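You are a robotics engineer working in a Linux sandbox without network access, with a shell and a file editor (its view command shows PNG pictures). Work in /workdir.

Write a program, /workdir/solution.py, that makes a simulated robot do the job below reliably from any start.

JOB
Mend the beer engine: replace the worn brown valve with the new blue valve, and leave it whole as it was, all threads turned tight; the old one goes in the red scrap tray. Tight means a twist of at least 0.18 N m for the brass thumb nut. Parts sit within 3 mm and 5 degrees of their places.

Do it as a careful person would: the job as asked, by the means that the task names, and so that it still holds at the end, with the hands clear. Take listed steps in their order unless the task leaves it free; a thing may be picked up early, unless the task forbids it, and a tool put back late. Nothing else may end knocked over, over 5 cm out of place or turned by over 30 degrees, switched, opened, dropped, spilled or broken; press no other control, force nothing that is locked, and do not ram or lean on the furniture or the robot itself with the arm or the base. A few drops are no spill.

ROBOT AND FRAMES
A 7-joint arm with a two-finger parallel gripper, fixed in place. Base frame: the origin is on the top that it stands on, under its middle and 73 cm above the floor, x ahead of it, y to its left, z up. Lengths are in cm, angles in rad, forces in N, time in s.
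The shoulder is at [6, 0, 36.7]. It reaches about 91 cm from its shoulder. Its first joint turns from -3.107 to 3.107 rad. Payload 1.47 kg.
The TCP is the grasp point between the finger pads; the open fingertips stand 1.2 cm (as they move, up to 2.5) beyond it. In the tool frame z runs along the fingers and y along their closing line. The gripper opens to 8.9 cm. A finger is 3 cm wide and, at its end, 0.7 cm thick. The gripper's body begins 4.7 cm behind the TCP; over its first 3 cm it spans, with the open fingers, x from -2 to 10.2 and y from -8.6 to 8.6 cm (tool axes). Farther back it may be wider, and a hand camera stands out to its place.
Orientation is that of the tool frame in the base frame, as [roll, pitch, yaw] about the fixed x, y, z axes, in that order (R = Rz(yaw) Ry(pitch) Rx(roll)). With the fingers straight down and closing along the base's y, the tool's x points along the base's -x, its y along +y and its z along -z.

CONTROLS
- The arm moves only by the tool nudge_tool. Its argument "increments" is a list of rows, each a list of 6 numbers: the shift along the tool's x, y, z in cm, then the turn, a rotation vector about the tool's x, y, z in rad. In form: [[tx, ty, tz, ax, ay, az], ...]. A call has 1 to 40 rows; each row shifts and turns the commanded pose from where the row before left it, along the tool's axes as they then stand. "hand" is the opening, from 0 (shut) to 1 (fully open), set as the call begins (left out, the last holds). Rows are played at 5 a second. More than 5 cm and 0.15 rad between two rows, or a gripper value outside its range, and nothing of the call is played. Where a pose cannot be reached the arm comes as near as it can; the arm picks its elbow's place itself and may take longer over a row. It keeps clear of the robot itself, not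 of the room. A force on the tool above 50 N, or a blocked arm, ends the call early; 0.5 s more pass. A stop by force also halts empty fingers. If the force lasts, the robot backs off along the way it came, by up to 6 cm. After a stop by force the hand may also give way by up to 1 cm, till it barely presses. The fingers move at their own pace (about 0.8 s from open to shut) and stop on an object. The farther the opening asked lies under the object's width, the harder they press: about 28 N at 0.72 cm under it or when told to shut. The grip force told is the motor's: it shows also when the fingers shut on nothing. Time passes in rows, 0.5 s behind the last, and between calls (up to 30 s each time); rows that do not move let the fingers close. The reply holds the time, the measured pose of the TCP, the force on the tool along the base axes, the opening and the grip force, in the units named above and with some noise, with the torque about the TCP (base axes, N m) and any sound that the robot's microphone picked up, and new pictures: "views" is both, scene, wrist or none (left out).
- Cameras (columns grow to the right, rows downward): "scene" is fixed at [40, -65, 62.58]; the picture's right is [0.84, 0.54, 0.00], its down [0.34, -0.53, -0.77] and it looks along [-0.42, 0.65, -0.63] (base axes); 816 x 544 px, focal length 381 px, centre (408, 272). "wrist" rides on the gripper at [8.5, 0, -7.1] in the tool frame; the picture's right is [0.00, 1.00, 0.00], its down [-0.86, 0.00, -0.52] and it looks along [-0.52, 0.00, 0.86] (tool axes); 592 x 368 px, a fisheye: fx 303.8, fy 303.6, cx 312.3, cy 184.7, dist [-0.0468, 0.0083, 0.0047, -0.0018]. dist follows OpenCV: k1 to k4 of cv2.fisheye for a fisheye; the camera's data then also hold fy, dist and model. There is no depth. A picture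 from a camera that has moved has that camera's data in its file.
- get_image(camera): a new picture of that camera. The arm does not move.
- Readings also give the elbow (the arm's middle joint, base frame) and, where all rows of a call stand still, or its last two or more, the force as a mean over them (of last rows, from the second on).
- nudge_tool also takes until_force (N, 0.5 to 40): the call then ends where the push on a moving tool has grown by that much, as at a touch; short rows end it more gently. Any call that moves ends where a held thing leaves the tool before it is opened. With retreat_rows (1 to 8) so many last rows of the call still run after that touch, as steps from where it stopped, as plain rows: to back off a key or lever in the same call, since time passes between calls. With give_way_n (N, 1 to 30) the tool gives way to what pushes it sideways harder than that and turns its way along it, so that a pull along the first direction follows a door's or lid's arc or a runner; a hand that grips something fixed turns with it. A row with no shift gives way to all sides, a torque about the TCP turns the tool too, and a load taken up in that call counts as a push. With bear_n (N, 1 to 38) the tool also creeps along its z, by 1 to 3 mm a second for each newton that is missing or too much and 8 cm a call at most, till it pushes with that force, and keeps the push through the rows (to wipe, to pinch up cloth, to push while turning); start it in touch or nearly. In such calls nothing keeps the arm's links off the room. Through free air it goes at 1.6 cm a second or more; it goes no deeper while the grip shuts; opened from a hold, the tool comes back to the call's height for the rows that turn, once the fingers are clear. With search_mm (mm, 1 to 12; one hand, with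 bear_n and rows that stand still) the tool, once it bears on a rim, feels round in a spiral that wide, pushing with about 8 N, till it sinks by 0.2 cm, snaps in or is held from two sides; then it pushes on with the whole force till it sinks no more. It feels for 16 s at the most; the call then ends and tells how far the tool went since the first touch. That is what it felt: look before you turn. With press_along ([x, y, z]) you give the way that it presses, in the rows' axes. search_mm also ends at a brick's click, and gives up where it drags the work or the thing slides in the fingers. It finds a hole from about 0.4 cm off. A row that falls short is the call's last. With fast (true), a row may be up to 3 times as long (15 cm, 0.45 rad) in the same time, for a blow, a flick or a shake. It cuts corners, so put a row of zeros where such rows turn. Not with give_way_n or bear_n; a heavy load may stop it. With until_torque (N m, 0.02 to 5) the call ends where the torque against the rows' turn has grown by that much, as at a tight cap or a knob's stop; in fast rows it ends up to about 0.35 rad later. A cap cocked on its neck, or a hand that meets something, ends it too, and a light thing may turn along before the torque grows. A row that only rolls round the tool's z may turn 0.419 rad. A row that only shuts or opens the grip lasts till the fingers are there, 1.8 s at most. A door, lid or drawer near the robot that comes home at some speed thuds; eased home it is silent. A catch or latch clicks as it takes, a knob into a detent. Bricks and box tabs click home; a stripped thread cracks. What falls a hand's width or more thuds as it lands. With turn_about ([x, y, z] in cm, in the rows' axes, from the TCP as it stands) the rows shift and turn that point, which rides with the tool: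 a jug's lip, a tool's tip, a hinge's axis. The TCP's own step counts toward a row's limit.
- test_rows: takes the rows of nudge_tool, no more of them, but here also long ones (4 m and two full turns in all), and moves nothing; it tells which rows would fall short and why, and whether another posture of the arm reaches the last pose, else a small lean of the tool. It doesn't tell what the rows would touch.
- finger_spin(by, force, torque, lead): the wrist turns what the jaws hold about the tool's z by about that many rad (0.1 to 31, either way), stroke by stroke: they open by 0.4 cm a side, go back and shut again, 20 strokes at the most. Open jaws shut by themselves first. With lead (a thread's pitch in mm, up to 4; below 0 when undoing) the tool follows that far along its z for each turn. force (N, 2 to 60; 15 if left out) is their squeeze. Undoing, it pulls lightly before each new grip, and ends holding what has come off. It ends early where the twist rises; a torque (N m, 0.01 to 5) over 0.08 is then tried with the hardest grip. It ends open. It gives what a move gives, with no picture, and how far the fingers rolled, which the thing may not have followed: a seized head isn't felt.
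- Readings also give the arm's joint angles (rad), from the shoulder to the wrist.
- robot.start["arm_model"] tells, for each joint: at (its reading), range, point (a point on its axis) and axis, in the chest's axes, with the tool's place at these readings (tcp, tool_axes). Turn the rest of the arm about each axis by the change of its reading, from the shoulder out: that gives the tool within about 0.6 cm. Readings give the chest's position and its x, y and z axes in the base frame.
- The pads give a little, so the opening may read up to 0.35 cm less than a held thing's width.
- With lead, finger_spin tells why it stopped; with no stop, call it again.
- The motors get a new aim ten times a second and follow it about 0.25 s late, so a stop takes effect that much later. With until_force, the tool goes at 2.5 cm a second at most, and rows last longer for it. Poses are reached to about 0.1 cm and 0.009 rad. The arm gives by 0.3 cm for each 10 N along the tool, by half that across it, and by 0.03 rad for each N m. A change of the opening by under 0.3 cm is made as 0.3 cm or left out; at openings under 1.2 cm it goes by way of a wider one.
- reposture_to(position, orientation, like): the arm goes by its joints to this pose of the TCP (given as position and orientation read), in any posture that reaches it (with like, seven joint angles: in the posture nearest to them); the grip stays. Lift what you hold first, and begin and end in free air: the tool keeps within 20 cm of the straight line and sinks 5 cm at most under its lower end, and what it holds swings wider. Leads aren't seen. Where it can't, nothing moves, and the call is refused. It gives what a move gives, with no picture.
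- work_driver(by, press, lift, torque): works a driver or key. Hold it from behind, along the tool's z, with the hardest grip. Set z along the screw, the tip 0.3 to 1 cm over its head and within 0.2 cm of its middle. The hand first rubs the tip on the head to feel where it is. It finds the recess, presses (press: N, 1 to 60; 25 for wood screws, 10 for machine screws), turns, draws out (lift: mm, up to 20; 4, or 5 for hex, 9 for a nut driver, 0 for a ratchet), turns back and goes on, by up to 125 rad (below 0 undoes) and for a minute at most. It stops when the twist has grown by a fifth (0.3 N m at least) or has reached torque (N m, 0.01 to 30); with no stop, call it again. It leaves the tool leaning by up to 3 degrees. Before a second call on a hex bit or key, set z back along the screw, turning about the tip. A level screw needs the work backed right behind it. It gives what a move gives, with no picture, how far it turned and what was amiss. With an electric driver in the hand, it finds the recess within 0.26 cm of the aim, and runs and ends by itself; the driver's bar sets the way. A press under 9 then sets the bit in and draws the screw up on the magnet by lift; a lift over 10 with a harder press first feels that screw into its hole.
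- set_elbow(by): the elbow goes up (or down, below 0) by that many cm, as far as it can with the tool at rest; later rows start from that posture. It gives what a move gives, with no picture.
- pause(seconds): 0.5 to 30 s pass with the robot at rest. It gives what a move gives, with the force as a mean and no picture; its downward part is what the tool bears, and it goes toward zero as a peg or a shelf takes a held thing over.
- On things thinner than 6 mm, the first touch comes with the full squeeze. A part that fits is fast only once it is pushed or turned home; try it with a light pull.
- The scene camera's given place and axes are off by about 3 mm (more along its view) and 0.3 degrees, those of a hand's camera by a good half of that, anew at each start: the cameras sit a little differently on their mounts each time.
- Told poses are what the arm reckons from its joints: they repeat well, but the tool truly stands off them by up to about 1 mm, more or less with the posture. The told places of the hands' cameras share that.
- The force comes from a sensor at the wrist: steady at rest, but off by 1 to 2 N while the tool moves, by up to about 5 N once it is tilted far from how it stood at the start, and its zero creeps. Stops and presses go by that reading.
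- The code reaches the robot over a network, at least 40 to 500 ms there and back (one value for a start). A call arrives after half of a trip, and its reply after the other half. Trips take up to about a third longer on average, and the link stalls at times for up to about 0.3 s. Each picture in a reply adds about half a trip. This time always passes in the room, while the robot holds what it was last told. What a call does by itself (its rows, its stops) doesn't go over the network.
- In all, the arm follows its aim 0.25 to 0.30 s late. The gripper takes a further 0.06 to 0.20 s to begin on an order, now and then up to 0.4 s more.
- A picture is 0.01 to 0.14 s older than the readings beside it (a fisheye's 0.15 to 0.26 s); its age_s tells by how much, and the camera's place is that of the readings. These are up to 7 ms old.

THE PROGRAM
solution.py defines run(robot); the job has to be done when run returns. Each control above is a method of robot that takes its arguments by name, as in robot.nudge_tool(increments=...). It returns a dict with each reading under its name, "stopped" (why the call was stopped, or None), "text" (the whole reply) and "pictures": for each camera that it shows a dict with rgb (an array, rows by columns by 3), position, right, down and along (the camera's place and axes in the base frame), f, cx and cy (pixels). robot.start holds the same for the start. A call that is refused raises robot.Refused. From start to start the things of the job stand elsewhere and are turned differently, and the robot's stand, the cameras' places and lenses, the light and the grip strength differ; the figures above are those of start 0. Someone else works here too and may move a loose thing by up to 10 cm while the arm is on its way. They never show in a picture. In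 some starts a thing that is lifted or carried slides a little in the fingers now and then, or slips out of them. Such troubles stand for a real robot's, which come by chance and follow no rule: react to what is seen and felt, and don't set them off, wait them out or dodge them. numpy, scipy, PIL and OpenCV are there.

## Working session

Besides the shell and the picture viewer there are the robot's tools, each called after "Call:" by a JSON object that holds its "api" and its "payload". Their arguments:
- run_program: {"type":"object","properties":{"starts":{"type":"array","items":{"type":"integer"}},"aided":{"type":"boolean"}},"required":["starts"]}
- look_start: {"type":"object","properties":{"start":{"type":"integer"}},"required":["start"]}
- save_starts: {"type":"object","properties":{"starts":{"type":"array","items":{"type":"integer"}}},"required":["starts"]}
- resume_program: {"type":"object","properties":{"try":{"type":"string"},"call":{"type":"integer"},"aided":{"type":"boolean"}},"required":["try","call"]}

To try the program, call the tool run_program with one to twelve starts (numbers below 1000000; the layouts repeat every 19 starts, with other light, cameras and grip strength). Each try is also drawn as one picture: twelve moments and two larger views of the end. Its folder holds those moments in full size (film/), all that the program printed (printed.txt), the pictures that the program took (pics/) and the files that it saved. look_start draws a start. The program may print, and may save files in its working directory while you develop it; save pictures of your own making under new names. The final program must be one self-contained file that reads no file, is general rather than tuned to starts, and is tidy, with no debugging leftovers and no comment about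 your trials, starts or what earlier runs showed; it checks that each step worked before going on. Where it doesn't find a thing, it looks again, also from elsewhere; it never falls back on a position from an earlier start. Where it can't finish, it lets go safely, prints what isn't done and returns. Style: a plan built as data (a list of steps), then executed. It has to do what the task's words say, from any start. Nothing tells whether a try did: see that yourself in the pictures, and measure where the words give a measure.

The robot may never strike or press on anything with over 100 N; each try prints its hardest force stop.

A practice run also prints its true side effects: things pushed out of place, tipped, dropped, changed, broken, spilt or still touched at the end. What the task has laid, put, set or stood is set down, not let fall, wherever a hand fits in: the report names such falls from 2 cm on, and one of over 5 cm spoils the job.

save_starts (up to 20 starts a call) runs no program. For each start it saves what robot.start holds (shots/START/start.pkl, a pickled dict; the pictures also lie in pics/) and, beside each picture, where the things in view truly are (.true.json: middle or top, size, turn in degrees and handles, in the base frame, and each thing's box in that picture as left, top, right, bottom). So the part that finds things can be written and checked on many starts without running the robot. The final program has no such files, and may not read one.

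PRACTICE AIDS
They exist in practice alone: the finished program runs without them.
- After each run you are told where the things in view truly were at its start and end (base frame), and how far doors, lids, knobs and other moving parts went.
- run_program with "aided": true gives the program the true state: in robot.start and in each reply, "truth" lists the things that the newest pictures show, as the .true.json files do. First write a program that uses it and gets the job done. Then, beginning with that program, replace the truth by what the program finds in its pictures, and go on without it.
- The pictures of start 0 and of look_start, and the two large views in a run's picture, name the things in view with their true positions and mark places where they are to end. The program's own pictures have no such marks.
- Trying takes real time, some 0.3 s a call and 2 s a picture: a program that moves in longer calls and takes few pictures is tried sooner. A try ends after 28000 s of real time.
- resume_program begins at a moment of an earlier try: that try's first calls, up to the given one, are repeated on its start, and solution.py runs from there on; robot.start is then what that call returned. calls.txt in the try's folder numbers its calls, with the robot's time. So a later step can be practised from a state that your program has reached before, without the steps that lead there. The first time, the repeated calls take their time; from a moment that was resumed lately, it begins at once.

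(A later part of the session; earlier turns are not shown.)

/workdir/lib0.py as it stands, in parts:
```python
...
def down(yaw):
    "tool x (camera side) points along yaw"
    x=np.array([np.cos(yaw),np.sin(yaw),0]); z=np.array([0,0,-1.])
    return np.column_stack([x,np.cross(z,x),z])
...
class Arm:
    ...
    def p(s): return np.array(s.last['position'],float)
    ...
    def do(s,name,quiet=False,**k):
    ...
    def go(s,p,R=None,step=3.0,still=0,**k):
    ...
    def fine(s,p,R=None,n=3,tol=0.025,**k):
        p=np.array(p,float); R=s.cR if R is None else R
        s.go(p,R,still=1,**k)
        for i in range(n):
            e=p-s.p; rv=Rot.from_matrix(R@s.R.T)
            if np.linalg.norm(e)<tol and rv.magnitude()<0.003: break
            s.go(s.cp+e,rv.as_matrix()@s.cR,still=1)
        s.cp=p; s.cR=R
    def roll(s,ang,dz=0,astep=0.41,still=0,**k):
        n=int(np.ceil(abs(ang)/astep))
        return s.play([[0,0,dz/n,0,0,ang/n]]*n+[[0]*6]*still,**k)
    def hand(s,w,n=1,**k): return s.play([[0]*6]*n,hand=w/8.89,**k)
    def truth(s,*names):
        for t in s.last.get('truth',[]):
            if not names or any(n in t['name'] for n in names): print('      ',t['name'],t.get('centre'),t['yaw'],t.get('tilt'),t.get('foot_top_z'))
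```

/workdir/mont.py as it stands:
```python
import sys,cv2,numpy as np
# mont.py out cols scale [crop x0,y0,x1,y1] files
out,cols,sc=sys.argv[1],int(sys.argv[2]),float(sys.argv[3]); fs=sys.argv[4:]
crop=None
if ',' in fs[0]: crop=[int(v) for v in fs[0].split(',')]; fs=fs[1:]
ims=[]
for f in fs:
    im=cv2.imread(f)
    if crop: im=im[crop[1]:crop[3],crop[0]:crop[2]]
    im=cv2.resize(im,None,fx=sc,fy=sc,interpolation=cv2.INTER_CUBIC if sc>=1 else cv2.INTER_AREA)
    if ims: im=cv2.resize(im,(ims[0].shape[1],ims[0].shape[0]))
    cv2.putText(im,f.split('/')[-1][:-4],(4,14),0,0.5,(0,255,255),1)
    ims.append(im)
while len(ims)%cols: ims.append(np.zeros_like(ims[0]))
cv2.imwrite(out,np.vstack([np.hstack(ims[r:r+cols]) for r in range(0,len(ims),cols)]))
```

```bash
cd /workdir; cut -c1-200 runs/008*/printed.txt | head -18
```

```text
2 142s nu > [30.46, 5.73, 14.28] tilt [-0.001  0.003] yaw -2.20 q7 2.04 F [0.08 0.06 0.01] T [-0.04, 0.0, -0.01] w 3.6 g 0.1 
3 143s nu > [30.46, 5.73, 14.28] tilt [-0.001  0.003] yaw -2.20 q7 2.04 F [-0.1  0.   0.1] T [-0.02, -0.03, -0.01] w 3.6 g 0.0 
4 144s nu > [30.4, 5.63, 14.27] tilt [-0.001  0.003] yaw -2.20 q7 2.04 F [0.1 0.  0. ] T [0.0, 0.0, -0.01] w 3.6 g 0.1 
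6 148s nu > [30.39, 5.7, 14.39] tilt [-0.001  0.002] yaw 2.51 q7 -2.15 F [1.5 2.8 0. ] T [0.15, -0.1, -0.05] w 2.76 g 18.5 
8 152s nu > [30.34, 5.61, 14.36] tilt [ 0.004 -0.   ] yaw -2.20 q7 2.05 F [0.3 0.3 0.1] T [-0.04, 0.03, -0.01] w 3.6 g 0.0 
10 157s nu > [30.35, 5.74, 14.46] tilt [ 0.006 -0.   ] yaw 2.51 q7 -2.15 F [ 0.8  2.8 -0.1] T [0.14, -0.08, -0.01] w 2.76 g 17.8 
12 161s nu > [30.33, 5.68, 14.46] tilt [ 0.001 -0.001] yaw -2.20 q7 2.04 F [0.2 0.2 0. ] T [-0.03, 0.03, -0.01] w 3.6 g 0.0 
39 220s nu until_f=8 > [30.36, 5.68, 17.36] tilt [0.003 0.   ] yaw 2.50 q7 -2.12 F [ 0.1  0.2 -0.4] T [-0.03, 0.0, -0.03] w 2.73 g 16.6 
43 232s nu until_f=3 > [51.97, -5.93, 3.47] tilt [0.002 0.002] yaw 0.01 q7 -0.05 F [-0.1  0.4  0.2] T [-0.05, 0.01, 0.0] w 2.73 g 16.7 stopped in row 10: the force on the tool changed by as much as wa
       brass thumb nut [51.8, -5.9, 0.8] 135.0 0 [0.0, 1.5]
       brass thumb nut [47.0, -4.8, 0.8] 134.0 0 [0.0, 1.5]
49 242s nu > [34.97, 5.67, 12.71] tilt [-0.002 -0.006] yaw -0.00 q7 0.15 F [ 0.3  0.1 -0.1] T [-0.02, 0.03, -0.01] w 6.75 g 0.1 
50 244s nu hand=0.56 views=wrist > [34.96, 5.67, 12.7] tilt [-0.002 -0.007] yaw -0.00 q7 0.15 F [0.17 0.21 0.04] T [-0.04, -0.01, -0.01] w 5.6 g 17.1 
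51 246s nu until_f=10 > [34.98, 5.71, 14.72] tilt [-0.002 -0.007] yaw -0.00 q7 0.12 F [ 0.2  0.3 -2.2] T [-0.05, 0.02, -0.02] w 5.6 g 16.8 
52 248s nu until_f=10 views=both > [35.0, 5.72, 18.16] tilt [-0.    -0.007] yaw -0.00 q7 0.10 F [ 0.2  0.  -2.4] T [0.0, 0.02, -0.02] w 5.6 g 16.8 
       clear barrel [35.0, 5.7, 6.2] 0.0 0 [2.2, 10.2]
       piston [35.0, 5.7, 8.7] 0.0 0 [2.9, 14.4]
       top plate [35.0, 5.7, 16.9] 0.0 0 [15.7, 18.1]
```

```bash
cd /workdir; P=runs/008_start4/pics; ls $P/*wrist.png | tr '\n' ' '; python3 mont.py tmp/a.png 3 1.05 $(ls $P/*_wrist.png | tail -12 | sed -n '1,9p;12p;11p' | sed '9d;10d')
```

```text
runs/008_start4/pics/150_wrist.png runs/008_start4/pics/152_wrist.png runs/008_start4/pics/155_wrist.png runs/008_start4/pics/158_wrist.png runs/008_start4/pics/163_wrist.png runs/008_start4/pics/165_wrist.png runs/008_start4/pics/169_wrist.png runs/008_start4/pics/170_wrist.png runs/008_start4/pics/171_wrist.png runs/008_start4/pics/172_wrist.png runs/008_start4/pics/173_wrist.png 
```

View /workdir/tmp/a.png

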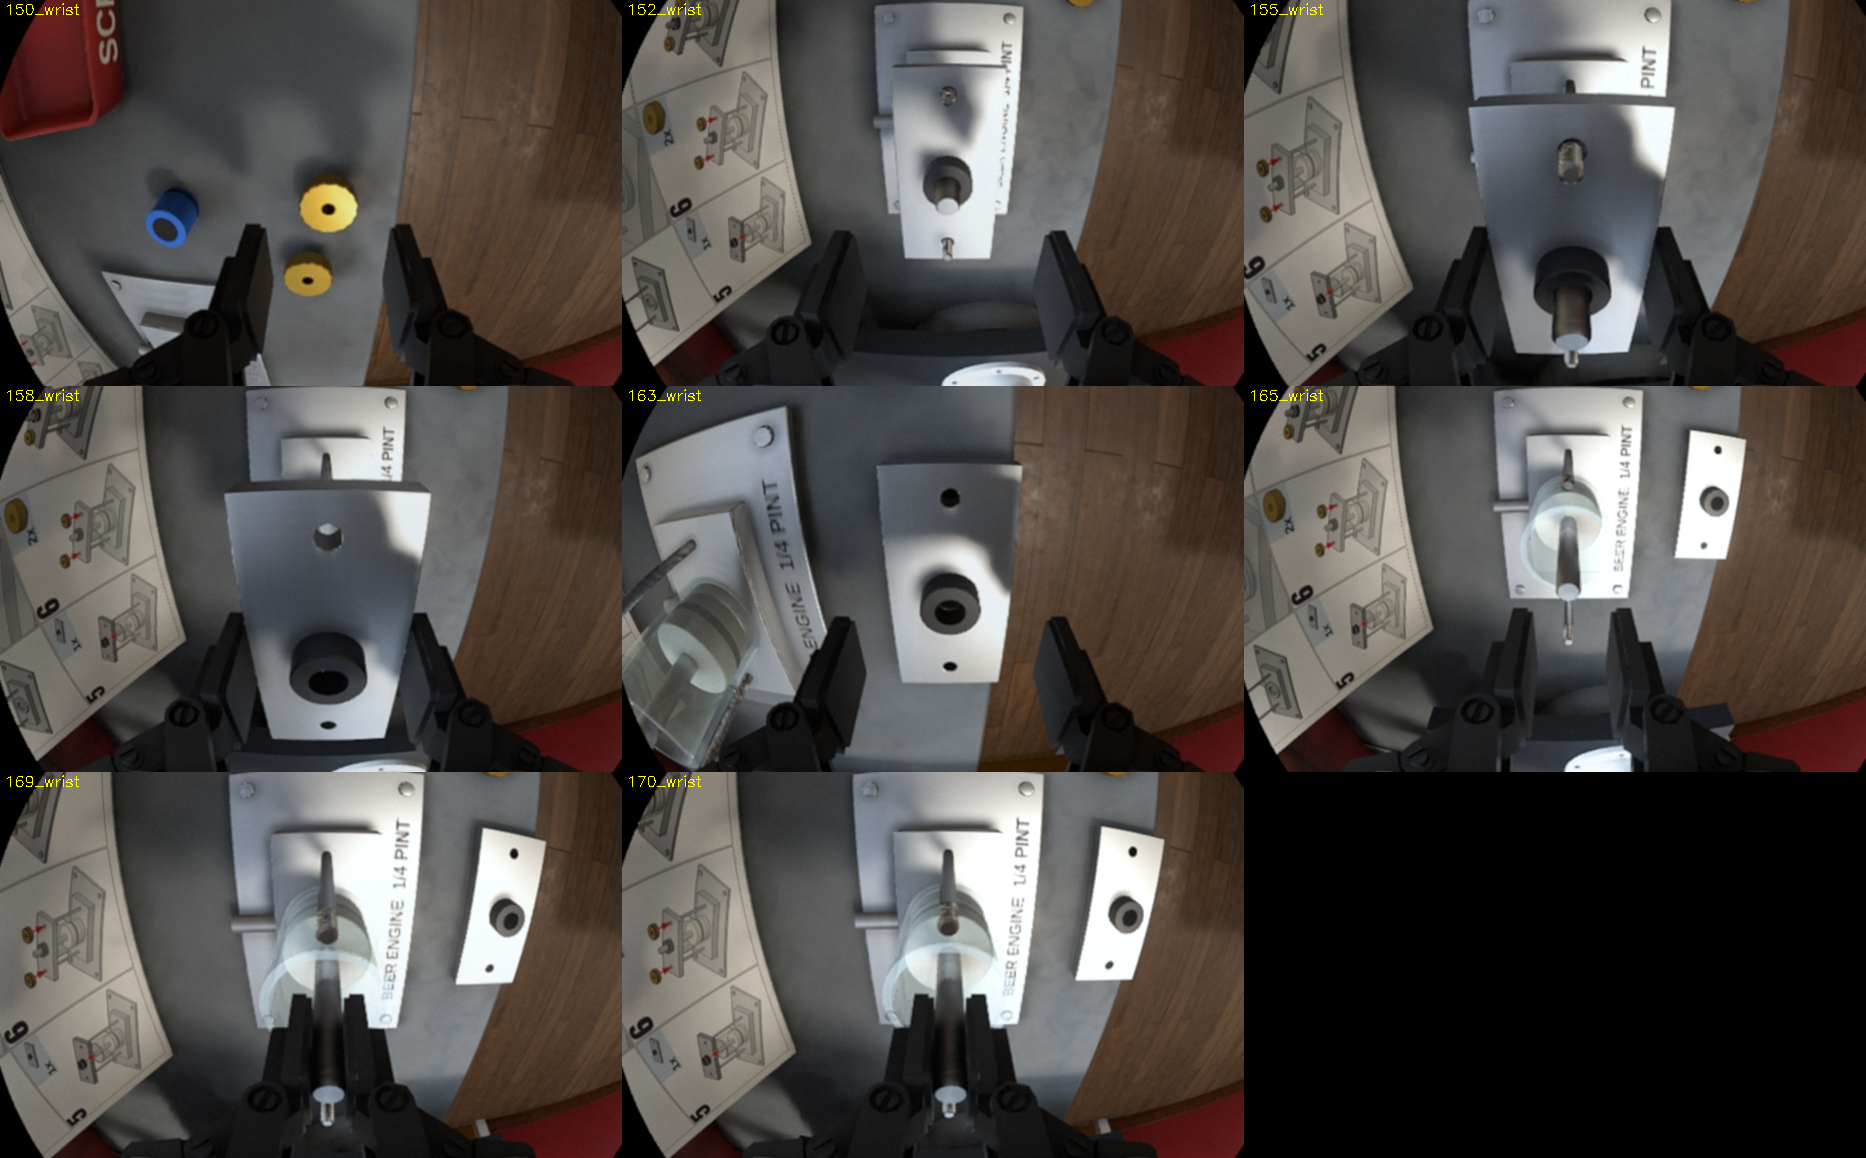

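```bash
cd /workdir; tail -1 runs/008*/calls.txt; cat > ex4.py <<'E'
def run(robot):
    a=Arm(robot); R=down(0); a.cR=R
    def put(p,zt,w):
        a.go([p[0],p[1],a.cp[2]],quiet=True)
        a.go([p[0],p[1],zt+1],quiet=True)
        a.go([p[0],p[1],zt-1.5],step=0.15,until_force=3)
        z=a.p.copy()
        a.hand(w,n=2,quiet=True)
        a.go([p[0],p[1],zt+5],views='wrist',quiet=True)
        return z
    pp=put([25,-5],12,3.5); a.truth('piston')
    a.go([25,-5,20],quiet=True); a.go([35,5.7,20],R,hand=7/8.89,views='wrist',quiet=True)
    a.fine([35,5.7,9.5],R,n=1,quiet=True)
    a.hand(5.0,n=3,views='wrist')
    a.go(a.cp+[0,0,1],step=0.2,until_force=25); a.truth('barrel','brown')
    a.go(a.cp+[0,0,3],step=0.5,until_force=25,views='wrist')
    a.go([35,-2,a.cp[2]],step=1,until_force=10,quiet=True)
    a.go([35,-2,22],quiet=True)
    pb=put([60,-3],7.3,7); a.truth('barrel')
    a.go([60,-3,20],quiet=True)
    a.go([35,5.7,20],down(-0.3),hand=3.6/8.89,views='wrist',quiet=True)
    a.go([35,5.7,14],down(-0.3),views='wrist',quiet=True)
    a.go([35,5.7,5.75],down(-0.3),step=0.5,until_force=5,views='both')
    a.hand(1.9,n=3,views='wrist')
    a.go(a.cp+[0,0,0.5],step=0.1,until_force=30,still=2);a.truth('brown')
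    a.go(a.cp+[0,0,1.5],step=0.2,until_force=30,views='wrist');a.truth('brown')
    a.go([35,5.7,18],views='wrist',quiet=True)
    a.go([63,9.2,18],R,quiet=True)
    put([63,9.2],4.2,4); a.truth('brown')
    a.go([51,2.4,12],hand=4.5/8.89,quiet=True,views='wrist')
    a.fine([51,2.4,3.75],n=1,quiet=True)
    a.hand(1.9,n=3,views='wrist')
    a.go([51,2.4,18],quiet=True)
    a.go([35,5.7,18],down(-0.3),quiet=True)
    a.fine([35,5.7,7.5],n=2,quiet=True); a.do('get_image',camera='wrist'); a.truth('blue')
    a.go([35,5.7,5],step=0.1,until_force=5,views='wrist'); a.truth('blue')
    a.go([35,5.7,5],step=0.1,until_force=12,views='wrist'); a.truth('blue')
    a.hand(3.6); a.go([35,5.7,18],views='wrist'); a.truth('blue')
E
cat lib0.py ex4.py > solution.py
```

```text
137 272.2 s nudge_tool
```

Call:
{"api": "resume_program", "payload": {"try": "008_start4", "call": 137, "aided": true}}

```text
start 4: the program ran to its end; ended at 361 s after 47 calls; force stops 0; side effects: none; picture: runs/009_start4/film.png
truly, at the start (base frame, cm): blue valve middle [51.0, 2.4, 1.2], turned -24.0 degrees; clear barrel middle [35.0, 5.7, 6.2], turned 0.0 degrees; piston middle [35.0, 5.7, 8.7], turned 0.0 degrees; top plate middle [35.0, 5.7, 11.4], turned 0.0 degrees; brass thumb nut middle [30.4, 5.7, 12.1], turned 0.0 degrees; brass thumb nut middle [39.6, 5.7, 12.1], turned 0.0 degrees; scrap tray top [63.0, 9.2, 0.4], turned 0.0 degrees
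truly, at the end (base frame, cm): blue valve middle [35.0, 5.7, 3.2], turned -42.0 degrees; clear barrel middle [60.0, -3.0, 4.0], turned 0.0 degrees; piston middle [25.0, -5.0, 5.8], turned 9.0 degrees; top plate middle [36.0, -7.0, 1.2], turned 0.0 degrees; brass thumb nut middle [51.8, -5.9, 0.8], turned 134.0 degrees; brass thumb nut middle [47.0, -4.8, 0.8], turned 134.0 degrees; worn brown valve middle [63.1, 9.2, 1.6], turned 17.0 degrees; scrap tray top [63.0, 9.2, 0.4], turned 0.0 degrees; leaflet middle [41.8, 30.6, 13.3], turned -1.0 degrees; red scrap tray middle [63.0, 9.2, 1.4], turned 0.0 degrees
35.02, 5.72, 5.51] tilt [0.004 0.005] yaw -0.31 q7 1.27 F [0.  0.2 0.3] T [-0.03, -0.02, -0.01] w 3.64 g 0.1 
24 320s nu hand=0.21 views=wrist > [35.01, 5.7, 5.52] tilt [0.004 0.005] yaw -0.31 q7 1.27 F [0.03 0.01 0.84] T [-0.04, -0.05, 0.0] w 2.34 g 18.1 
25 323s nu until_f=30 > [35.05, 5.74, 6.04] tilt [0.004 0.005] yaw -0.31 q7 1.23 F [ 0.49  0.22 -2.45] T [-0.09, -0.01, -0.02] w 2.34 g 18.0 
       worn brown valve [35.0, 5.8, 3.7] 0.0 0 [2.5, 4.9]
26 325s nu until_f=30 views=wrist > [35.04, 5.7, 7.53] tilt [0.004 0.005] yaw -0.31 q7 1.08 F [ 0.1  0.2 -0.2] T [-0.04, 0.0, -0.01] w 2.34 g 18.4 
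       worn brown valve [35.0, 5.7, 5.2] 0.0 0 [4.0, 6.4]
31 335s nu until_f=3 > [63.07, 9.18, 3.93] tilt [0.004 0.002] yaw -0.01 q7 0.68 F [0.1 0.1 0.4] T [-0.01, -0.03, -0.01] w 2.34 g 18.0 stopped in row 11: the force on the tool changed by as much as was asked; the commanded pose now lies on the r
       worn brown valve [63.1, 9.2, 1.6] 17.0 0 [0.4, 2.8]
36 341s nu > [51.12, 2.42, 3.81] tilt [0.004 0.002] yaw 0.00 q7 0.74 F [0.3 0.1 0.1] T [-0.02, 0.03, -0.01] w 4.48 g 0.0 
37 344s nu hand=0.21 views=wrist > [51.11, 2.43, 3.8] tilt [0.004 0.002] yaw 0.00 q7 0.74 F [0.21 0.15 0.02] T [-0.03, 0.02, 0.0] w 2.34 g 16.5 
41 350s nu > [35.08, 5.75, 7.51] tilt [0.    0.002] yaw -0.30 q7 -0.06 F [0.2 0.1 0.1] T [-0.02, 0.02, 0.0] w 2.34 g 16.7 
42 351s nu > [34.92, 5.7, 7.5] tilt [0.    0.002] yaw -0.30 q7 -0.06 F [ 0.2  0.1 -0.1] T [-0.02, 0.01, -0.01] w 2.34 g 16.6 
       blue valve [34.9, 5.7, 5.0] -42.0 0 [3.8, 6.2]
44 355s nu until_f=5 views=wrist > [34.99, 5.74, 6.26] tilt [-0.002 -0.005] yaw -0.29 q7 -0.16 F [ 1.1  0.4 -2.8] T [-0.05, -0.02, 0.0] w 2.34 g 16.5 stopped in row 14: the force on the tool changed by as much as was asked; the commanded pose now lies on the r
       blue valve [35.0, 5.7, 3.7] -42.0 0 [2.5, 4.9]
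45 357s nu until_f=12 views=wrist > [35.06, 5.67, 5.77] tilt [ 0.004 -0.001] yaw -0.30 q7 -0.23 F [ 0.4  1.  -1. ] T [-0.04, 0.01, -0.02] w 2.34 g 16.4 stopped in row 10: the force on the tool changed by as much as was asked; the commanded pose now lies on the r
       blue valve [35.0, 5.7, 3.2] -42.0 0 [2.0, 4.4]
46 359s nu hand=0.4 > [34.94, 5.72, 5.76] tilt [ 0.004 -0.001] yaw -0.30 q7 -0.23 F [ 0.39  0.12 -0.05] T [-0.03, 0.03, -0.01] w 3.57 g 0.1 
47 361s nu views=wrist > [34.93, 5.76, 18.04] tilt [-0.    -0.002] yaw -0.30 q7 0.95 F [0.1 0.1 0.1] T [-0.02, 0.01, 0.0] w 3.57 g 0.0 
       blue valve [35.0, 5.7, 3.2] -42.0 0 [2.0, 4.4]
```

```bash
cd /workdir; cut -c1-170 runs/009*/printed.txt | head -24;  P=runs/009_start4/pics; python3 mont.py tmp/a.png 4 1.1 110,0,510,368 $(ls $P/*_wrist.png | tail -20)
```

```text
3 281s nu until_f=3 > [25.0, -5.03, 10.46] tilt [ 0.001 -0.   ] yaw -0.00 q7 0.58 F [0.2 0.3 0.2] T [-0.04, 0.04, -0.01] w 1.19 g 28.0 stopped in row 17: the force on the
       piston [25.0, -5.0, 5.8] 9.0 0 [0.0, 11.5]
9 289s nu > [34.98, 5.69, 9.47] tilt [0.004 0.006] yaw -0.00 q7 0.79 F [ 0.3  0.3 -0.1] T [-0.05, 0.03, -0.01] w 7.0 g 0.1 
10 291s nu hand=0.56 views=wrist > [34.98, 5.7, 9.47] tilt [0.004 0.004] yaw -0.00 q7 0.79 F [0.09 0.15 0.4 ] T [-0.05, 0.02, -0.01] w 5.6 g 16.0 
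11 292s nu until_f=25 > [35.01, 5.65, 10.46] tilt [0.004 0.006] yaw -0.00 q7 0.74 F [ 0.2  0.3 -0.6] T [-0.03, 0.03, -0.01] w 5.6 g 16.3 
       clear barrel [35.0, 5.7, 7.2] 0.0 0 [3.2, 11.2]
       worn brown valve [35.0, 5.7, 3.2] 0.0 0 [2.0, 4.4]
12 294s nu until_f=25 views=wrist > [34.97, 5.67, 13.46] tilt [0.004 0.006] yaw -0.00 q7 0.75 F [ 0.3  0.3 -0.5] T [-0.05, 0.04, -0.01] w 5.6 g 16.8 
17 307s nu until_f=3 > [59.97, -3.08, 7.29] tilt [0.004 0.006] yaw -0.00 q7 0.54 F [0.1 0.3 0.5] T [-0.02, 0.0, -0.01] w 5.6 g 16.8 stopped in row 10: the force on the to
       clear barrel [60.0, -3.0, 4.0] 0.0 0 [0.0, 8.0]
23 319s nu until_f=5 views=both > [35.02, 5.72, 5.51] tilt [0.004 0.005] yaw -0.31 q7 1.27 F [0.  0.2 0.3] T [-0.03, -0.02, -0.01] w 3.64 g 0.1 
24 320s nu hand=0.21 views=wrist > [35.01, 5.7, 5.52] tilt [0.004 0.005] yaw -0.31 q7 1.27 F [0.03 0.01 0.84] T [-0.04, -0.05, 0.0] w 2.34 g 18.1 
25 323s nu until_f=30 > [35.05, 5.74, 6.04] tilt [0.004 0.005] yaw -0.31 q7 1.23 F [ 0.49  0.22 -2.45] T [-0.09, -0.01, -0.02] w 2.34 g 18.0 
       worn brown valve [35.0, 5.8, 3.7] 0.0 0 [2.5, 4.9]
26 325s nu until_f=30 views=wrist > [35.04, 5.7, 7.53] tilt [0.004 0.005] yaw -0.31 q7 1.08 F [ 0.1  0.2 -0.2] T [-0.04, 0.0, -0.01] w 2.34 g 18.4 
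       worn brown valve [35.0, 5.7, 5.2] 0.0 0 [4.0, 6.4]
31 335s nu until_f=3 > [63.07, 9.18, 3.93] tilt [0.004 0.002] yaw -0.01 q7 0.68 F [0.1 0.1 0.4] T [-0.01, -0.03, -0.01] w 2.34 g 18.0 stopped in row 11: the force on the 
       worn brown valve [63.1, 9.2, 1.6] 17.0 0 [0.4, 2.8]
36 341s nu > [51.12, 2.42, 3.81] tilt [0.004 0.002] yaw 0.00 q7 0.74 F [0.3 0.1 0.1] T [-0.02, 0.03, -0.01] w 4.48 g 0.0 
37 344s nu hand=0.21 views=wrist > [51.11, 2.43, 3.8] tilt [0.004 0.002] yaw 0.00 q7 0.74 F [0.21 0.15 0.02] T [-0.03, 0.02, 0.0] w 2.34 g 16.5 
41 350s nu > [35.08, 5.75, 7.51] tilt [0.    0.002] yaw -0.30 q7 -0.06 F [0.2 0.1 0.1] T [-0.02, 0.02, 0.0] w 2.34 g 16.7 
42 351s nu > [34.92, 5.7, 7.5] tilt [0.    0.002] yaw -0.30 q7 -0.06 F [ 0.2  0.1 -0.1] T [-0.02, 0.01, -0.01] w 2.34 g 16.6 
       blue valve [34.9, 5.7, 5.0] -42.0 0 [3.8, 6.2]
44 355s nu until_f=5 views=wrist > [34.99, 5.74, 6.26] tilt [-0.002 -0.005] yaw -0.29 q7 -0.16 F [ 1.1  0.4 -2.8] T [-0.05, -0.02, 0.0] w 2.34 g 16.5 stopped in row 14: t
```

View /workdir/tmp/a.png

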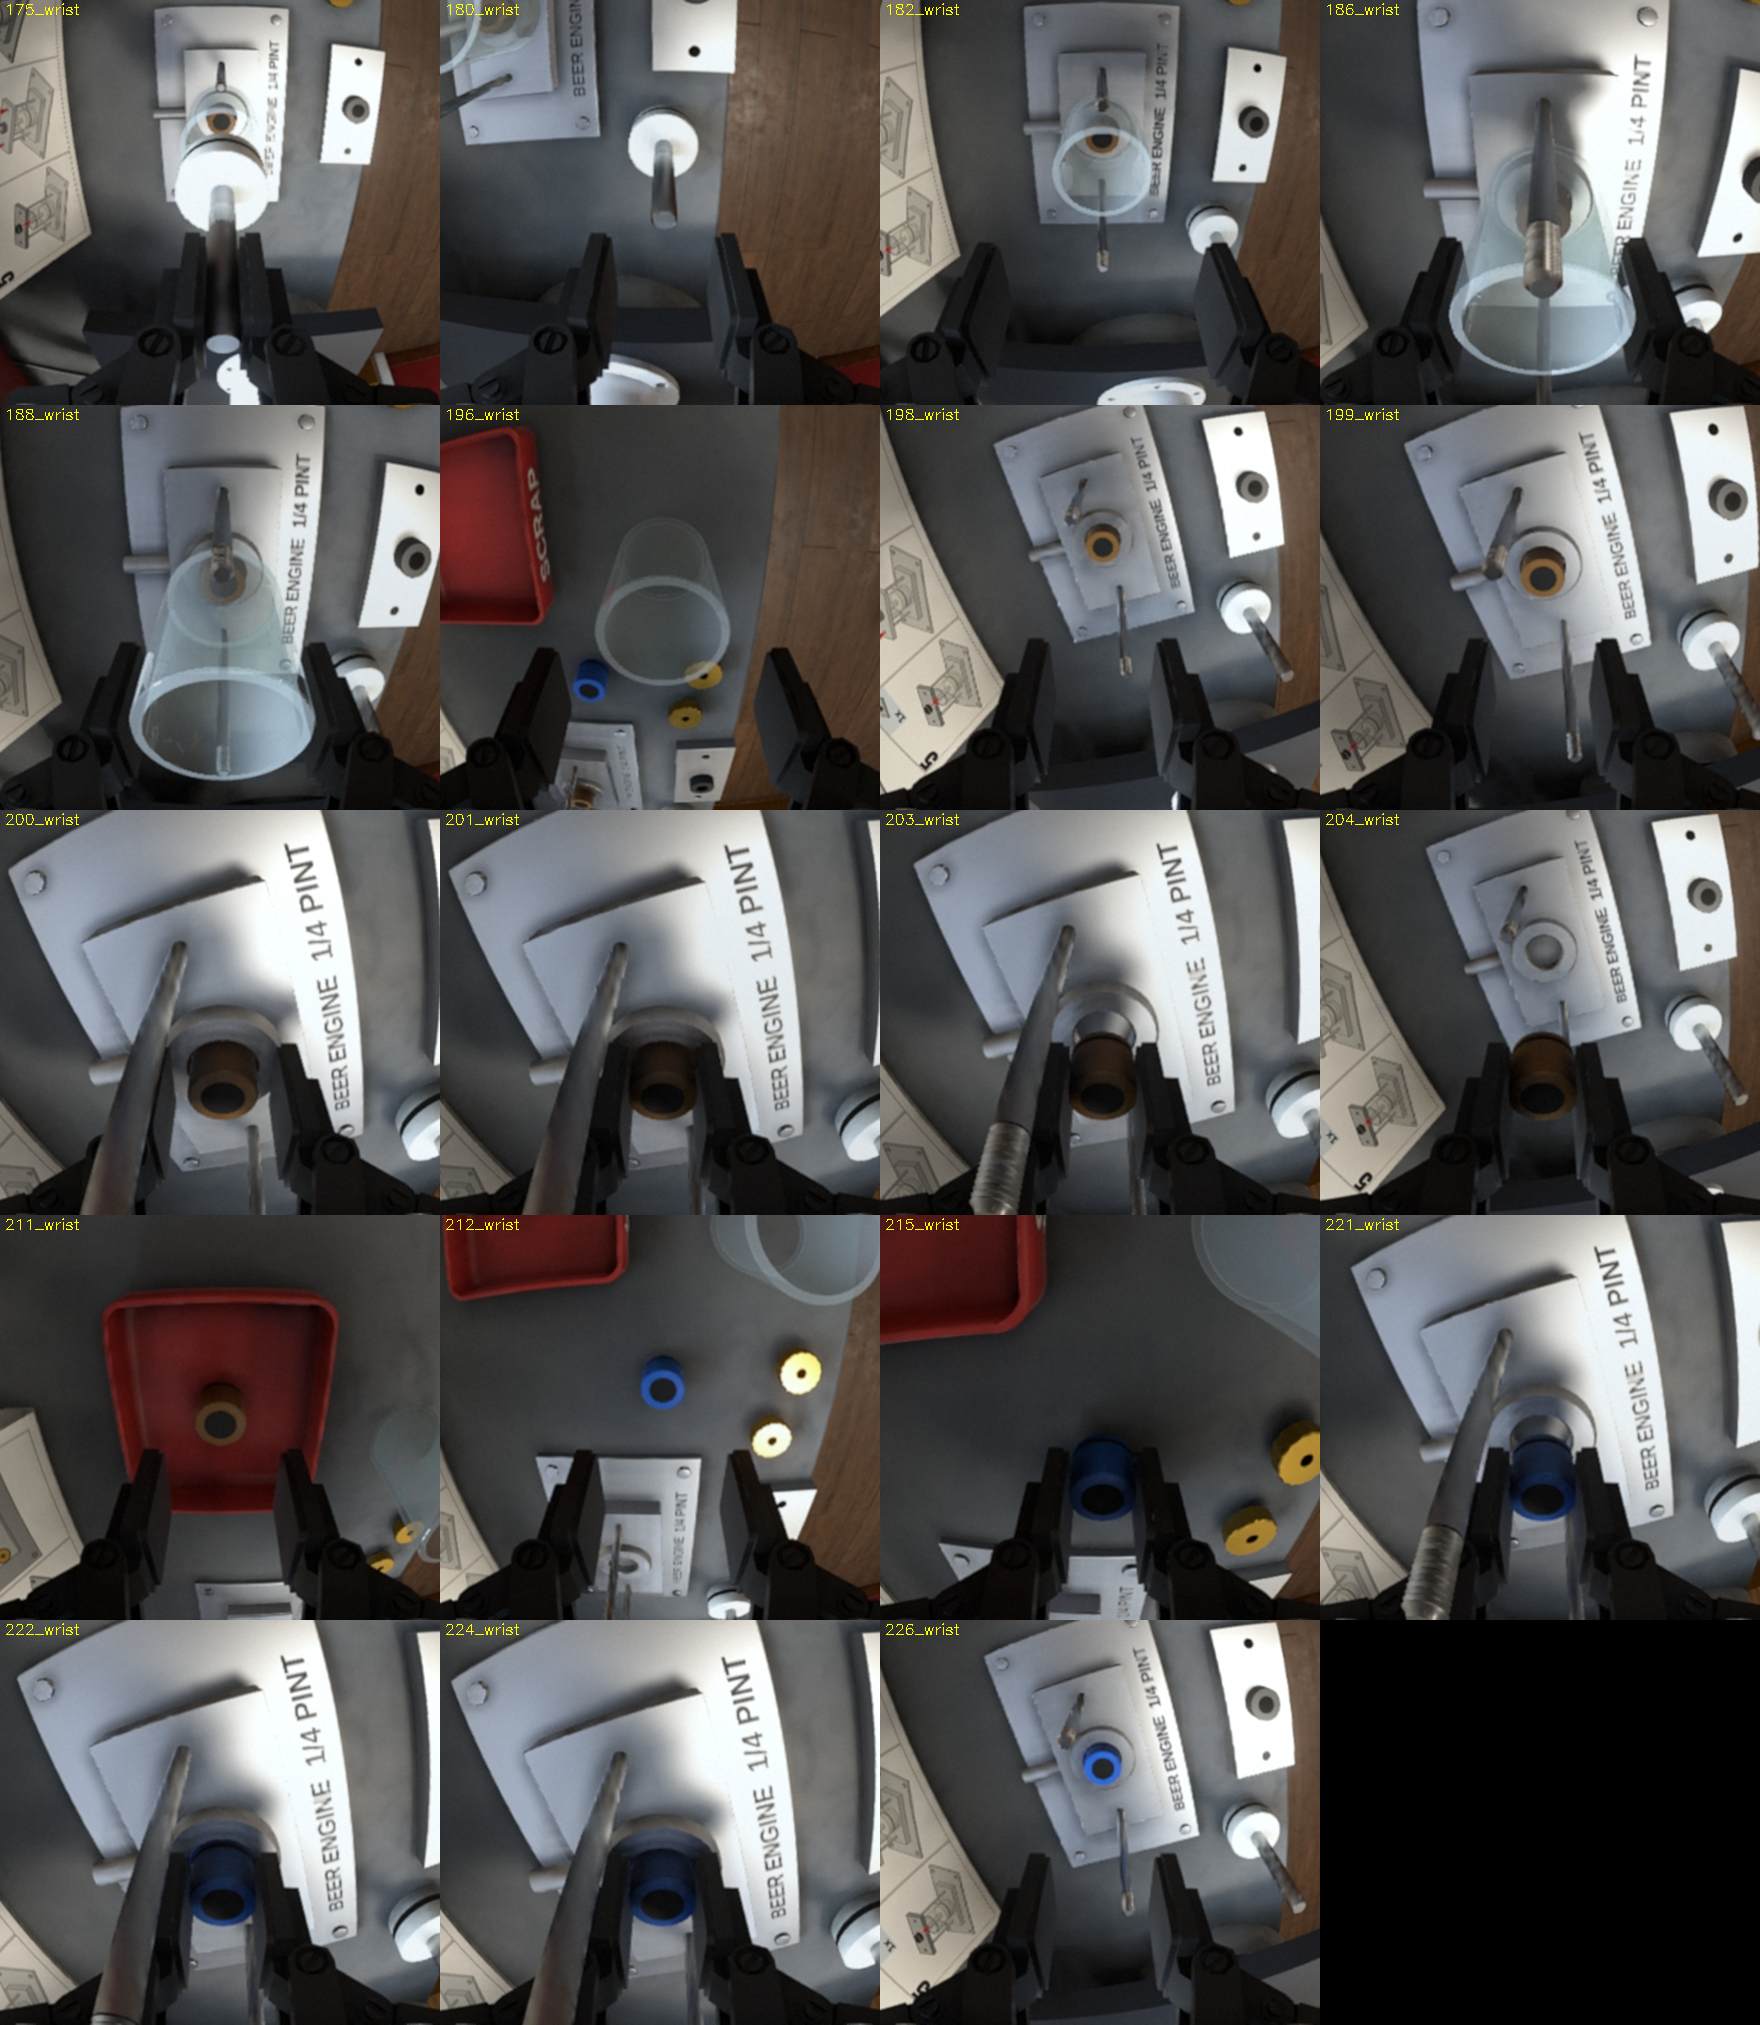

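```bash
cd /workdir; tail -1 runs/009*/calls.txt; cat > ex4.py <<'E'
def run(robot):
    a=Arm(robot); R=down(0); a.cR=down(-0.3)
    def tr(name,k=0):
        a.do('get_image',camera='wrist')
        return [np.array(t['centre']) for t in a.last['truth'] if name in t['name']]
    def pick(p,z,w,g):
        a.go([p[0],p[1],22],R,hand=w/8.89,quiet=True)
        a.go([p[0],p[1],z+5],R,views='wrist',quiet=True)
        a.fine([p[0],p[1],z],R,n=2,quiet=True)
        a.hand(g,n=3,views='wrist')
    def probe(c,z0,z1,offs,name,f=4):
        for d in offs:
            a.fine([c[0]+d[0],c[1]+d[1],z0],R,n=1,quiet=True); print('  off',d,np.round(a.p-[*c,0],2),end=' ')
            a.go(a.cp+[0,0,z1-z0],step=0.15,until_force=f,quiet=True); print('->',np.round(a.p-[*c,0],2),a.F,end=' ')
            print(tr(name))
            if d is not offs[-1]: a.go([*a.cp[:2],z0],step=1,quiet=True)
    a.do=(lambda f:(lambda name,quiet=False,**k:f(name,quiet=quiet or (name=='nudge_tool' and len(k)==1),**k)))(a.do)
    c=(35,5.7)
    pick((60,-3),7.3,7,5.0)
    a.go([60,-3,21],quiet=True); a.go([35,5.7,21],quiet=True)
    probe(c,11,9,[(0,0.3),(0,0.2),(0,0.1),(0,0)],'barrel')
    a.hand(7); a.go([35,5.7,24],views='wrist',quiet=True); a.truth('barrel')
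    pick((25,-5),10.4,2.8,0)
    a.go([25,-5,25],quiet=True); a.go([35,5.7,25],quiet=True)
    probe(c,21.2,19.2,[(0,0.3),(0,0.2),(0,0.1),(0,0)],'piston')
    a.go([35,5.7,12.5],step=0.4,until_force=5,views='wrist'); a.truth('piston')
    a.hand(3); a.go([35,5.7,22],views='wrist',quiet=True); a.truth('piston','barrel')
    pick((36,-7.05),2.45,6.8,5.0)
    a.go([36,-7,19],quiet=True); a.go([35,5.7,19],quiet=True)
    probe(c,17.4,12.2,[(0,0.3),(0,0.2),(0,0.1),(0,0)],'plate')
    a.hand(7); a.go([35,5.7,22],views='wrist',quiet=True); a.truth('plate','piston','barrel')
    pick((47,-4.82),2.9,4.0,2.3)
    a.go([47,-4.8,19],quiet=True); a.go([39.6,5.7,19],quiet=True)
    probe((39.6,5.7),16.2,14.2,[(0,0.3),(0,0.2),(0,0.1),(0,0)],'nut')
    a.hand(3.6); a.truth('nut')
    a.roll(-2.2,quiet=True)
    a.go([39.6,5.7,14.8],quiet=True)
    for i in range(11):
        a.hand(2.3,quiet=True)
        a.roll(4.7,dz=0.075,until_torque=0.12,astep=0.41 if i<6 else 0.25); st=a.last['stopped']
        print(tr('nut'))
        if st: break
        a.hand(3.6,quiet=True)
        a.roll(-4.7,quiet=True)
    a.hand(0,n=2)
    for i in range(5): a.roll(0.06,still=3)
E
cat lib0.py ex4.py > solution.py
```

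```text
184 360.8 s nudge_tool
```

Call:
{"api": "resume_program", "payload": {"try": "009_start4", "call": 184, "aided": true}}

```text
start 4: the program ran to its end; ended at 618 s after 179 calls; force stops 0; side effects: engine nut on the floor; picture: runs/010_start4/film.png
truly, at the start (base frame, cm): blue valve middle [51.0, 2.4, 1.2], turned -24.0 degrees; clear barrel middle [35.0, 5.7, 6.2], turned 0.0 degrees; piston middle [35.0, 5.7, 8.7], turned 0.0 degrees; top plate middle [35.0, 5.7, 11.4], turned 0.0 degrees; brass thumb nut middle [30.4, 5.7, 12.1], turned 0.0 degrees; brass thumb nut middle [39.6, 5.7, 12.1], turned 0.0 degrees; scrap tray top [63.0, 9.2, 0.4], turned 0.0 degrees
truly, at the end (base frame, cm): blue valve middle [35.0, 5.6, 3.2], turned -41.0 degrees; clear barrel middle [38.1, -4.9, 2.7], turned 18.0 degrees; piston middle [39.7, -8.9, 2.2], turned 23.0 degrees; top plate middle [38.7, 1.1, 10.5], turned 78.0 degrees; brass thumb nut middle [51.8, -5.9, 0.8], turned 134.0 degrees; worn brown valve middle [63.0, 9.1, 1.6], turned 17.0 degrees; scrap tray top [63.0, 9.2, 0.4], turned 0.0 degrees; leaflet middle [41.8, 30.6, 13.3], turned -1.0 degrees; red scrap tray middle [63.0, 9.2, 1.4], turned 0.0 degrees
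0.03, -0.01, -0.01] w 3.64 g 0.0 heard: thud
       brass thumb nut [51.8, -5.9, 0.8] 134.0 0 [0.0, 1.5]
       brass thumb nut [67.4, -2.6, 1.4] -24.0 90 [-0.2, 3.0]
120 512s nu until_t=0.12 > [40.25, 5.79, 14.68] tilt [0.02  0.013] yaw -2.51 q7 2.71 F [0.  0.1 0.1] T [-0.04, -0.01, 0.0] w 2.24 g 0.0 
[array([51.8, -5.9,  0.8]), array([  40.2, -157.2,  -72.2])]
125 521s nu until_t=0.12 > [40.26, 5.88, 14.56] tilt [0.017 0.008] yaw -2.51 q7 2.70 F [0.1 0.2 0.1] T [-0.04, -0.01, -0.01] w 2.24 g 0.0 
[array([51.8, -5.9,  0.8]), array([  40.2, -157.2,  -72.2])]
130 530s nu until_t=0.12 > [40.26, 5.86, 14.42] tilt [0.02  0.013] yaw -2.50 q7 2.66 F [0.1 0.3 0. ] T [-0.06, 0.0, -0.01] w 2.24 g 0.0 
[array([51.8, -5.9,  0.8]), array([  40.2, -157.2,  -72.2])]
135 538s nu until_t=0.12 > [40.27, 5.83, 14.32] tilt [0.018 0.008] yaw -2.50 q7 2.66 F [0.6 0.2 0.3] T [-0.03, 0.06, -0.01] w 2.24 g 0.1 
[array([51.8, -5.9,  0.8]), array([  40.2, -157.2,  -72.2])]
140 547s nu until_t=0.12 > [40.29, 5.87, 14.17] tilt [0.021 0.014] yaw -2.51 q7 2.65 F [0.1 0.4 0.3] T [-0.05, -0.01, 0.0] w 2.24 g 0.1 
[array([51.8, -5.9,  0.8]), array([  40.2, -157.2,  -72.2])]
145 556s nu until_t=0.12 > [40.26, 5.82, 14.08] tilt [0.021 0.011] yaw -2.50 q7 2.65 F [0.1 0.1 0. ] T [-0.01, 0.01, -0.01] w 2.24 g 0.1 
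[array([51.8, -5.9,  0.8]), array([  40.2, -157.2,  -72.2])]
150 566s nu until_t=0.12 > [40.28, 5.84, 14.05] tilt [0.018 0.008] yaw -2.50 q7 2.66 F [0.2 0.4 0.2] T [-0.08, 0.01, -0.01] w 2.24 g 0.0 
[array([51.8, -5.9,  0.8]), array([  40.2, -157.2,  -72.2])]
155 576s nu until_t=0.12 > [40.26, 5.83, 14.09] tilt [0.02  0.008] yaw -2.50 q7 2.66 F [0.5 0.4 0.3] T [-0.06, 0.04, -0.01] w 2.24 g 0.1 
[array([51.8, -5.9,  0.8]), array([  40.2, -157.2,  -72.2])]
160 586s nu until_t=0.12 > [40.31, 5.86, 14.07] tilt [0.022 0.008] yaw -2.50 q7 2.66 F [-0.1  0.1  0.3] T [-0.02, -0.02, -0.03] w 2.24 g 0.1 
[array([51.8, -5.9,  0.8]), array([  40.2, -157.2,  -72.2])]
165 596s nu until_t=0.12 > [40.34, 5.85, 14.09] tilt [0.023 0.011] yaw -2.50 q7 2.65 F [0.  0.3 0. ] T [-0.04, -0.01, 0.0] w 2.24 g 0.0 
[array([51.8, -5.9,  0.8]), array([  40.2, -157.2,  -72.2])]
170 605s nu until_t=0.12 > [40.27, 5.82, 14.09] tilt [0.021 0.007] yaw -2.50 q7 2.66 F [-0.1  0.4  0. ] T [-0.06, -0.03, -0.01] w 2.24 g 0.0 
[array([51.8, -5.9,  0.8]), array([  40.2, -157.2,  -72.2])]
174 611s nu hand=0.0 > [39.81, 5.48, 14.0] tilt [0.009 0.006] yaw 2.20 q7 -2.05 F [-6.72 -5.85  4.54] T [-0.23, 0.22, 0.01] w 0.56 g 28.1
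```

```bash
cd /workdir; cut -c1-190 runs/010*/printed.txt | sed 's/array//g' | head -52
```

```text
6 373s nu hand=0.56 views=wrist > [59.96, -2.95, 7.3] tilt [ 0.005 -0.004] yaw -0.01 q7 0.51 F [ 0.23  0.07 -0.14] T [-0.03, 0.04, -0.01] w 5.6 g 16.4 
  off (0, 0.3) [-0.07  0.33 10.96] -> [-0.1   0.29 10.17] [ 0.4  0.1 -0.1] [([34.8,  6. ,  6.9])]
  off (0, 0.2) [-1.000e-02  2.000e-01  1.098e+01] -> [0.02 0.17 9.92] [0.4 0.  0.5] [([35. ,  5.9,  6.7])]
  off (0, 0.1) [-0.02  0.18 10.99] -> [-0.04  0.16  9.9 ] [ 0.7  0.  -0.5] [([34.9,  5.8,  6.7])]
  off (0, 0) [-0.02  0.02 11.  ] -> [-0.05  0.08  9.47] [0.1 0.5 1.1] [([34.9,  5.8,  6.2])]
28 402s nu hand=0.79 > [34.95, 5.78, 9.46] tilt [ 0.007 -0.002] yaw -0.00 q7 0.54 F [0.11 0.3  0.5 ] T [-0.05, 0.01, -0.01] w 7.03 g 0.0 
       clear barrel [34.9, 5.8, 6.2] 3.0 0 [2.2, 10.2]
35 411s nu hand=0.0 views=wrist > [24.98, -4.92, 10.4] tilt [-0.001 -0.007] yaw -0.00 q7 0.54 F [0.23 0.26 0.19] T [-0.05, -0.02, -0.01] w 1.19 g 27.8 
  off (0, 0.3) [ 0.15  0.29 21.22] -> [ 0.11  0.32 20.64] [ 0.1 -0.3  0.7] [([35.1,  6. , 16. ])]
  off (0, 0.2) [2.000e-02 2.300e-01 2.122e+01] -> [ 0.07  0.2  20.44] [0.  0.  0.6] [([35.1,  6. , 15.7])]
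  off (0, 0.1) [-1.000e-02  1.000e-01  2.115e+01] -> [ 0.05  0.17 20.41] [-0.2  0.1  0.6] [([35. ,  5.9, 15.7])]
  off (0, 0) [2.000e-02 1.000e-02 2.124e+01] -> [ 0.    0.02 19.26] [ 0.2  0.3 -1.1] [([34.9,  5.8, 14.6])]
57 440s nu until_f=5 views=wrist > [34.94, 5.74, 13.32] tilt [-0.008 -0.002] yaw -0.00 q7 0.48 F [0.2 0.  0.7] T [0.01, -0.01, -0.01] w 1.19 g 27.9 stopped in row 17: the force on the tool c
       piston [34.9, 5.7, 8.7] 0.0 1 [2.9, 14.5]
58 441s nu hand=0.34 > [34.94, 5.73, 13.31] tilt [-0.008 -0.002] yaw -0.00 q7 0.48 F [0.14 0.08 0.39] T [0.0, 0.02, -0.02] w 3.01 g 0.1 
       clear barrel [34.9, 5.8, 6.2] 2.0 0 [2.2, 10.2]
       piston [34.8, 5.7, 8.7] 0.0 0 [2.9, 14.4]
65 452s nu hand=0.56 views=wrist > [36.01, -7.09, 2.51] tilt [-0.007 -0.002] yaw -0.00 q7 0.77 F [-0.06  0.23  0.42] T [0.02, -0.08, 0.02] w 5.6 g 16.9 
  off (0, 0.3) [-0.04  0.37 17.39] -> [-0.02  0.37 16.93] [ 0.   0.1 -2.1] [([35. ,  6.1, 15.6])]
  off (0, 0.2) [ 0.    0.24 17.41] -> [ 0.04  0.23 16.9 ] [ 0.1  0.1 -2.1] [([35. ,  5.9, 15.6])]
  off (0, 0.1) [ 0.03  0.06 17.34] -> [ 0.07  0.12 16.94] [ 0.1  0.1 -2.1] [([35. ,  5.8, 15.6])]
  off (0, 0) [ 0.02  0.   17.4 ] -> [6.000e-02 1.000e-02 1.693e+01] [ 0.1  0.2 -2. ] [([35. ,  5.7, 15.6])]
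87 474s nu hand=0.79 > [35.08, 5.71, 16.94] tilt [ 0.002 -0.002] yaw 0.00 q7 0.51 F [ 0.07  0.17 -0.52] T [-0.04, -0.01, -0.01] w 7.0 g 0.1 
       clear barrel [34.9, 5.8, 6.2] 2.0 0 [2.2, 10.2]
       piston [34.8, 5.7, 8.7] 0.0 0 [2.9, 14.4]
       top plate [36.1, 5.7, 15.3] 0.0 19 [12.2, 18.4]
94 485s nu hand=0.26 views=wrist > [47.07, -4.79, 2.86] tilt [-0.005  0.002] yaw 0.00 q7 -0.78 F [0.07 0.16 0.22] T [-0.03, 0.0, 0.0] w 2.73 g 18.6 
  off (0, 0.3) [ 0.52  0.38 16.97] -> [ 0.53  0.4  16.95] [0.3 0.6 0.2] [([51.8, -5.9,  0.8]), ([40.1,  6.1, 14.9])]
  off (0, 0.2) [ 0.72  0.38 16.89] -> [ 0.7   0.39 16.79] [ 0.   0.1 -0.3] [([51.8, -5.9,  0.8]), ([40.3,  6.1, 14.7])]
  off (0, 0.1) [ 0.54  0.14 16.54] -> [ 0.52  0.11 16.55] [ 0.5 -0.2  1.2] [([51.8, -5.9,  0.8]), ([40.1,  5.9, 14.5])]
  off (0, 0) [ 0.65  0.13 16.5 ] -> [ 0.65  0.13 16.5 ] [0.3 0.  1.1] [([51.8, -5.9,  0.8]), ([40.2,  5.9, 14.4])]
116 505s nu hand=0.4 > [40.24, 5.83, 16.49] tilt [0.019 0.009] yaw -0.00 q7 0.35 F [0.27 0.29 0.29] T [-0.03, -0.01, -0.01] w 3.64 g 0.0 heard: thud
       brass thumb nut [51.8, -5.9, 0.8] 134.0 0 [0.0, 1.5]
       brass thumb nut [67.4, -2.6, 1.4] -24.0 90 [-0.2, 3.0]
120 512s nu until_t=0.12 > [40.25, 5.79, 14.68] tilt [0.02  0.013] yaw -2.51 q7 2.71 F [0.  0.1 0.1] T [-0.04, -0.01, 0.0] w 2.24 g 0.0 
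[([51.8, -5.9,  0.8]), ([  40.2, -157.2,  -72.2])]
125 521s nu until_t=0.12 > [40.26, 5.88, 14.56] tilt [0.017 0.008] yaw -2.51 q7 2.70 F [0.1 0.2 0.1] T [-0.04, -0.01, -0.01] w 2.24 g 0.0 
[([51.8, -5.9,  0.8]), ([  40.2, -157.2,  -72.2])]
130 530s nu until_t=0.12 > [40.26, 5.86, 14.42] tilt [0.02  0.013] yaw -2.50 q7 2.66 F [0.1 0.3 0. ] T [-0.06, 0.0, -0.01] w 2.24 g 0.0 
[([51.8, -5.9,  0.8]), ([  40.2, -157.2,  -72.2])]
135 538s nu until_t=0.12 > [40.27, 5.83, 14.32] tilt [0.018 0.008] yaw -2.50 q7 2.66 F [0.6 0.2 0.3] T [-0.03, 0.06, -0.01] w 2.24 g 0.1 
[([51.8, -5.9,  0.8]), ([  40.2, -157.2,  -72.2])]
140 547s nu until_t=0.12 > [40.29, 5.87, 14.17] tilt [0.021 0.014] yaw -2.51 q7 2.65 F [0.1 0.4 0.3] T [-0.05, -0.01, 0.0] w 2.24 g 0.1 
[([51.8, -5.9,  0.8]), ([  40.2, -157.2,  -72.2])]
145 556s nu until_t=0.12 > [40.26, 5.82, 14.08] tilt [0.021 0.011] yaw -2.50 q7 2.65 F [0.1 0.1 0. ] T [-0.01, 0.01, -0.01] w 2.24 g 0.1 
[([51.8, -5.9,  0.8]), ([  40.2, -157.2,  -72.2])]
150 566s nu until_t=0.12 > [40.28, 5.84, 14.05] tilt [0.018 0.008] yaw -2.50 q7 2.66 F [0.2 0.4 0.2] T [-0.08, 0.01, -0.01] w 2.24 g 0.0 
[([51.8, -5.9,  0.8]), ([  40.2, -157.2,  -72.2])]
155 576s nu until_t=0.12 > [40.26, 5.83, 14.09] tilt [0.02  0.008] yaw -2.50 q7 2.66 F [0.5 0.4 0.3] T [-0.06, 0.04, -0.01] w 2.24 g 0.1 
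[([51.8, -5.9,  0.8]), ([  40.2, -157.2,  -72.2])]
160 586s nu until_t=0.12 > [40.31, 5.86, 14.07] tilt [0.022 0.008] yaw -2.50 q7 2.66 F [-0.1  0.1  0.3] T [-0.02, -0.02, -0.03] w 2.24 g 0.1 
[([51.8, -5.9,  0.8]), ([  40.2, -157.2,  -72.2])]
```

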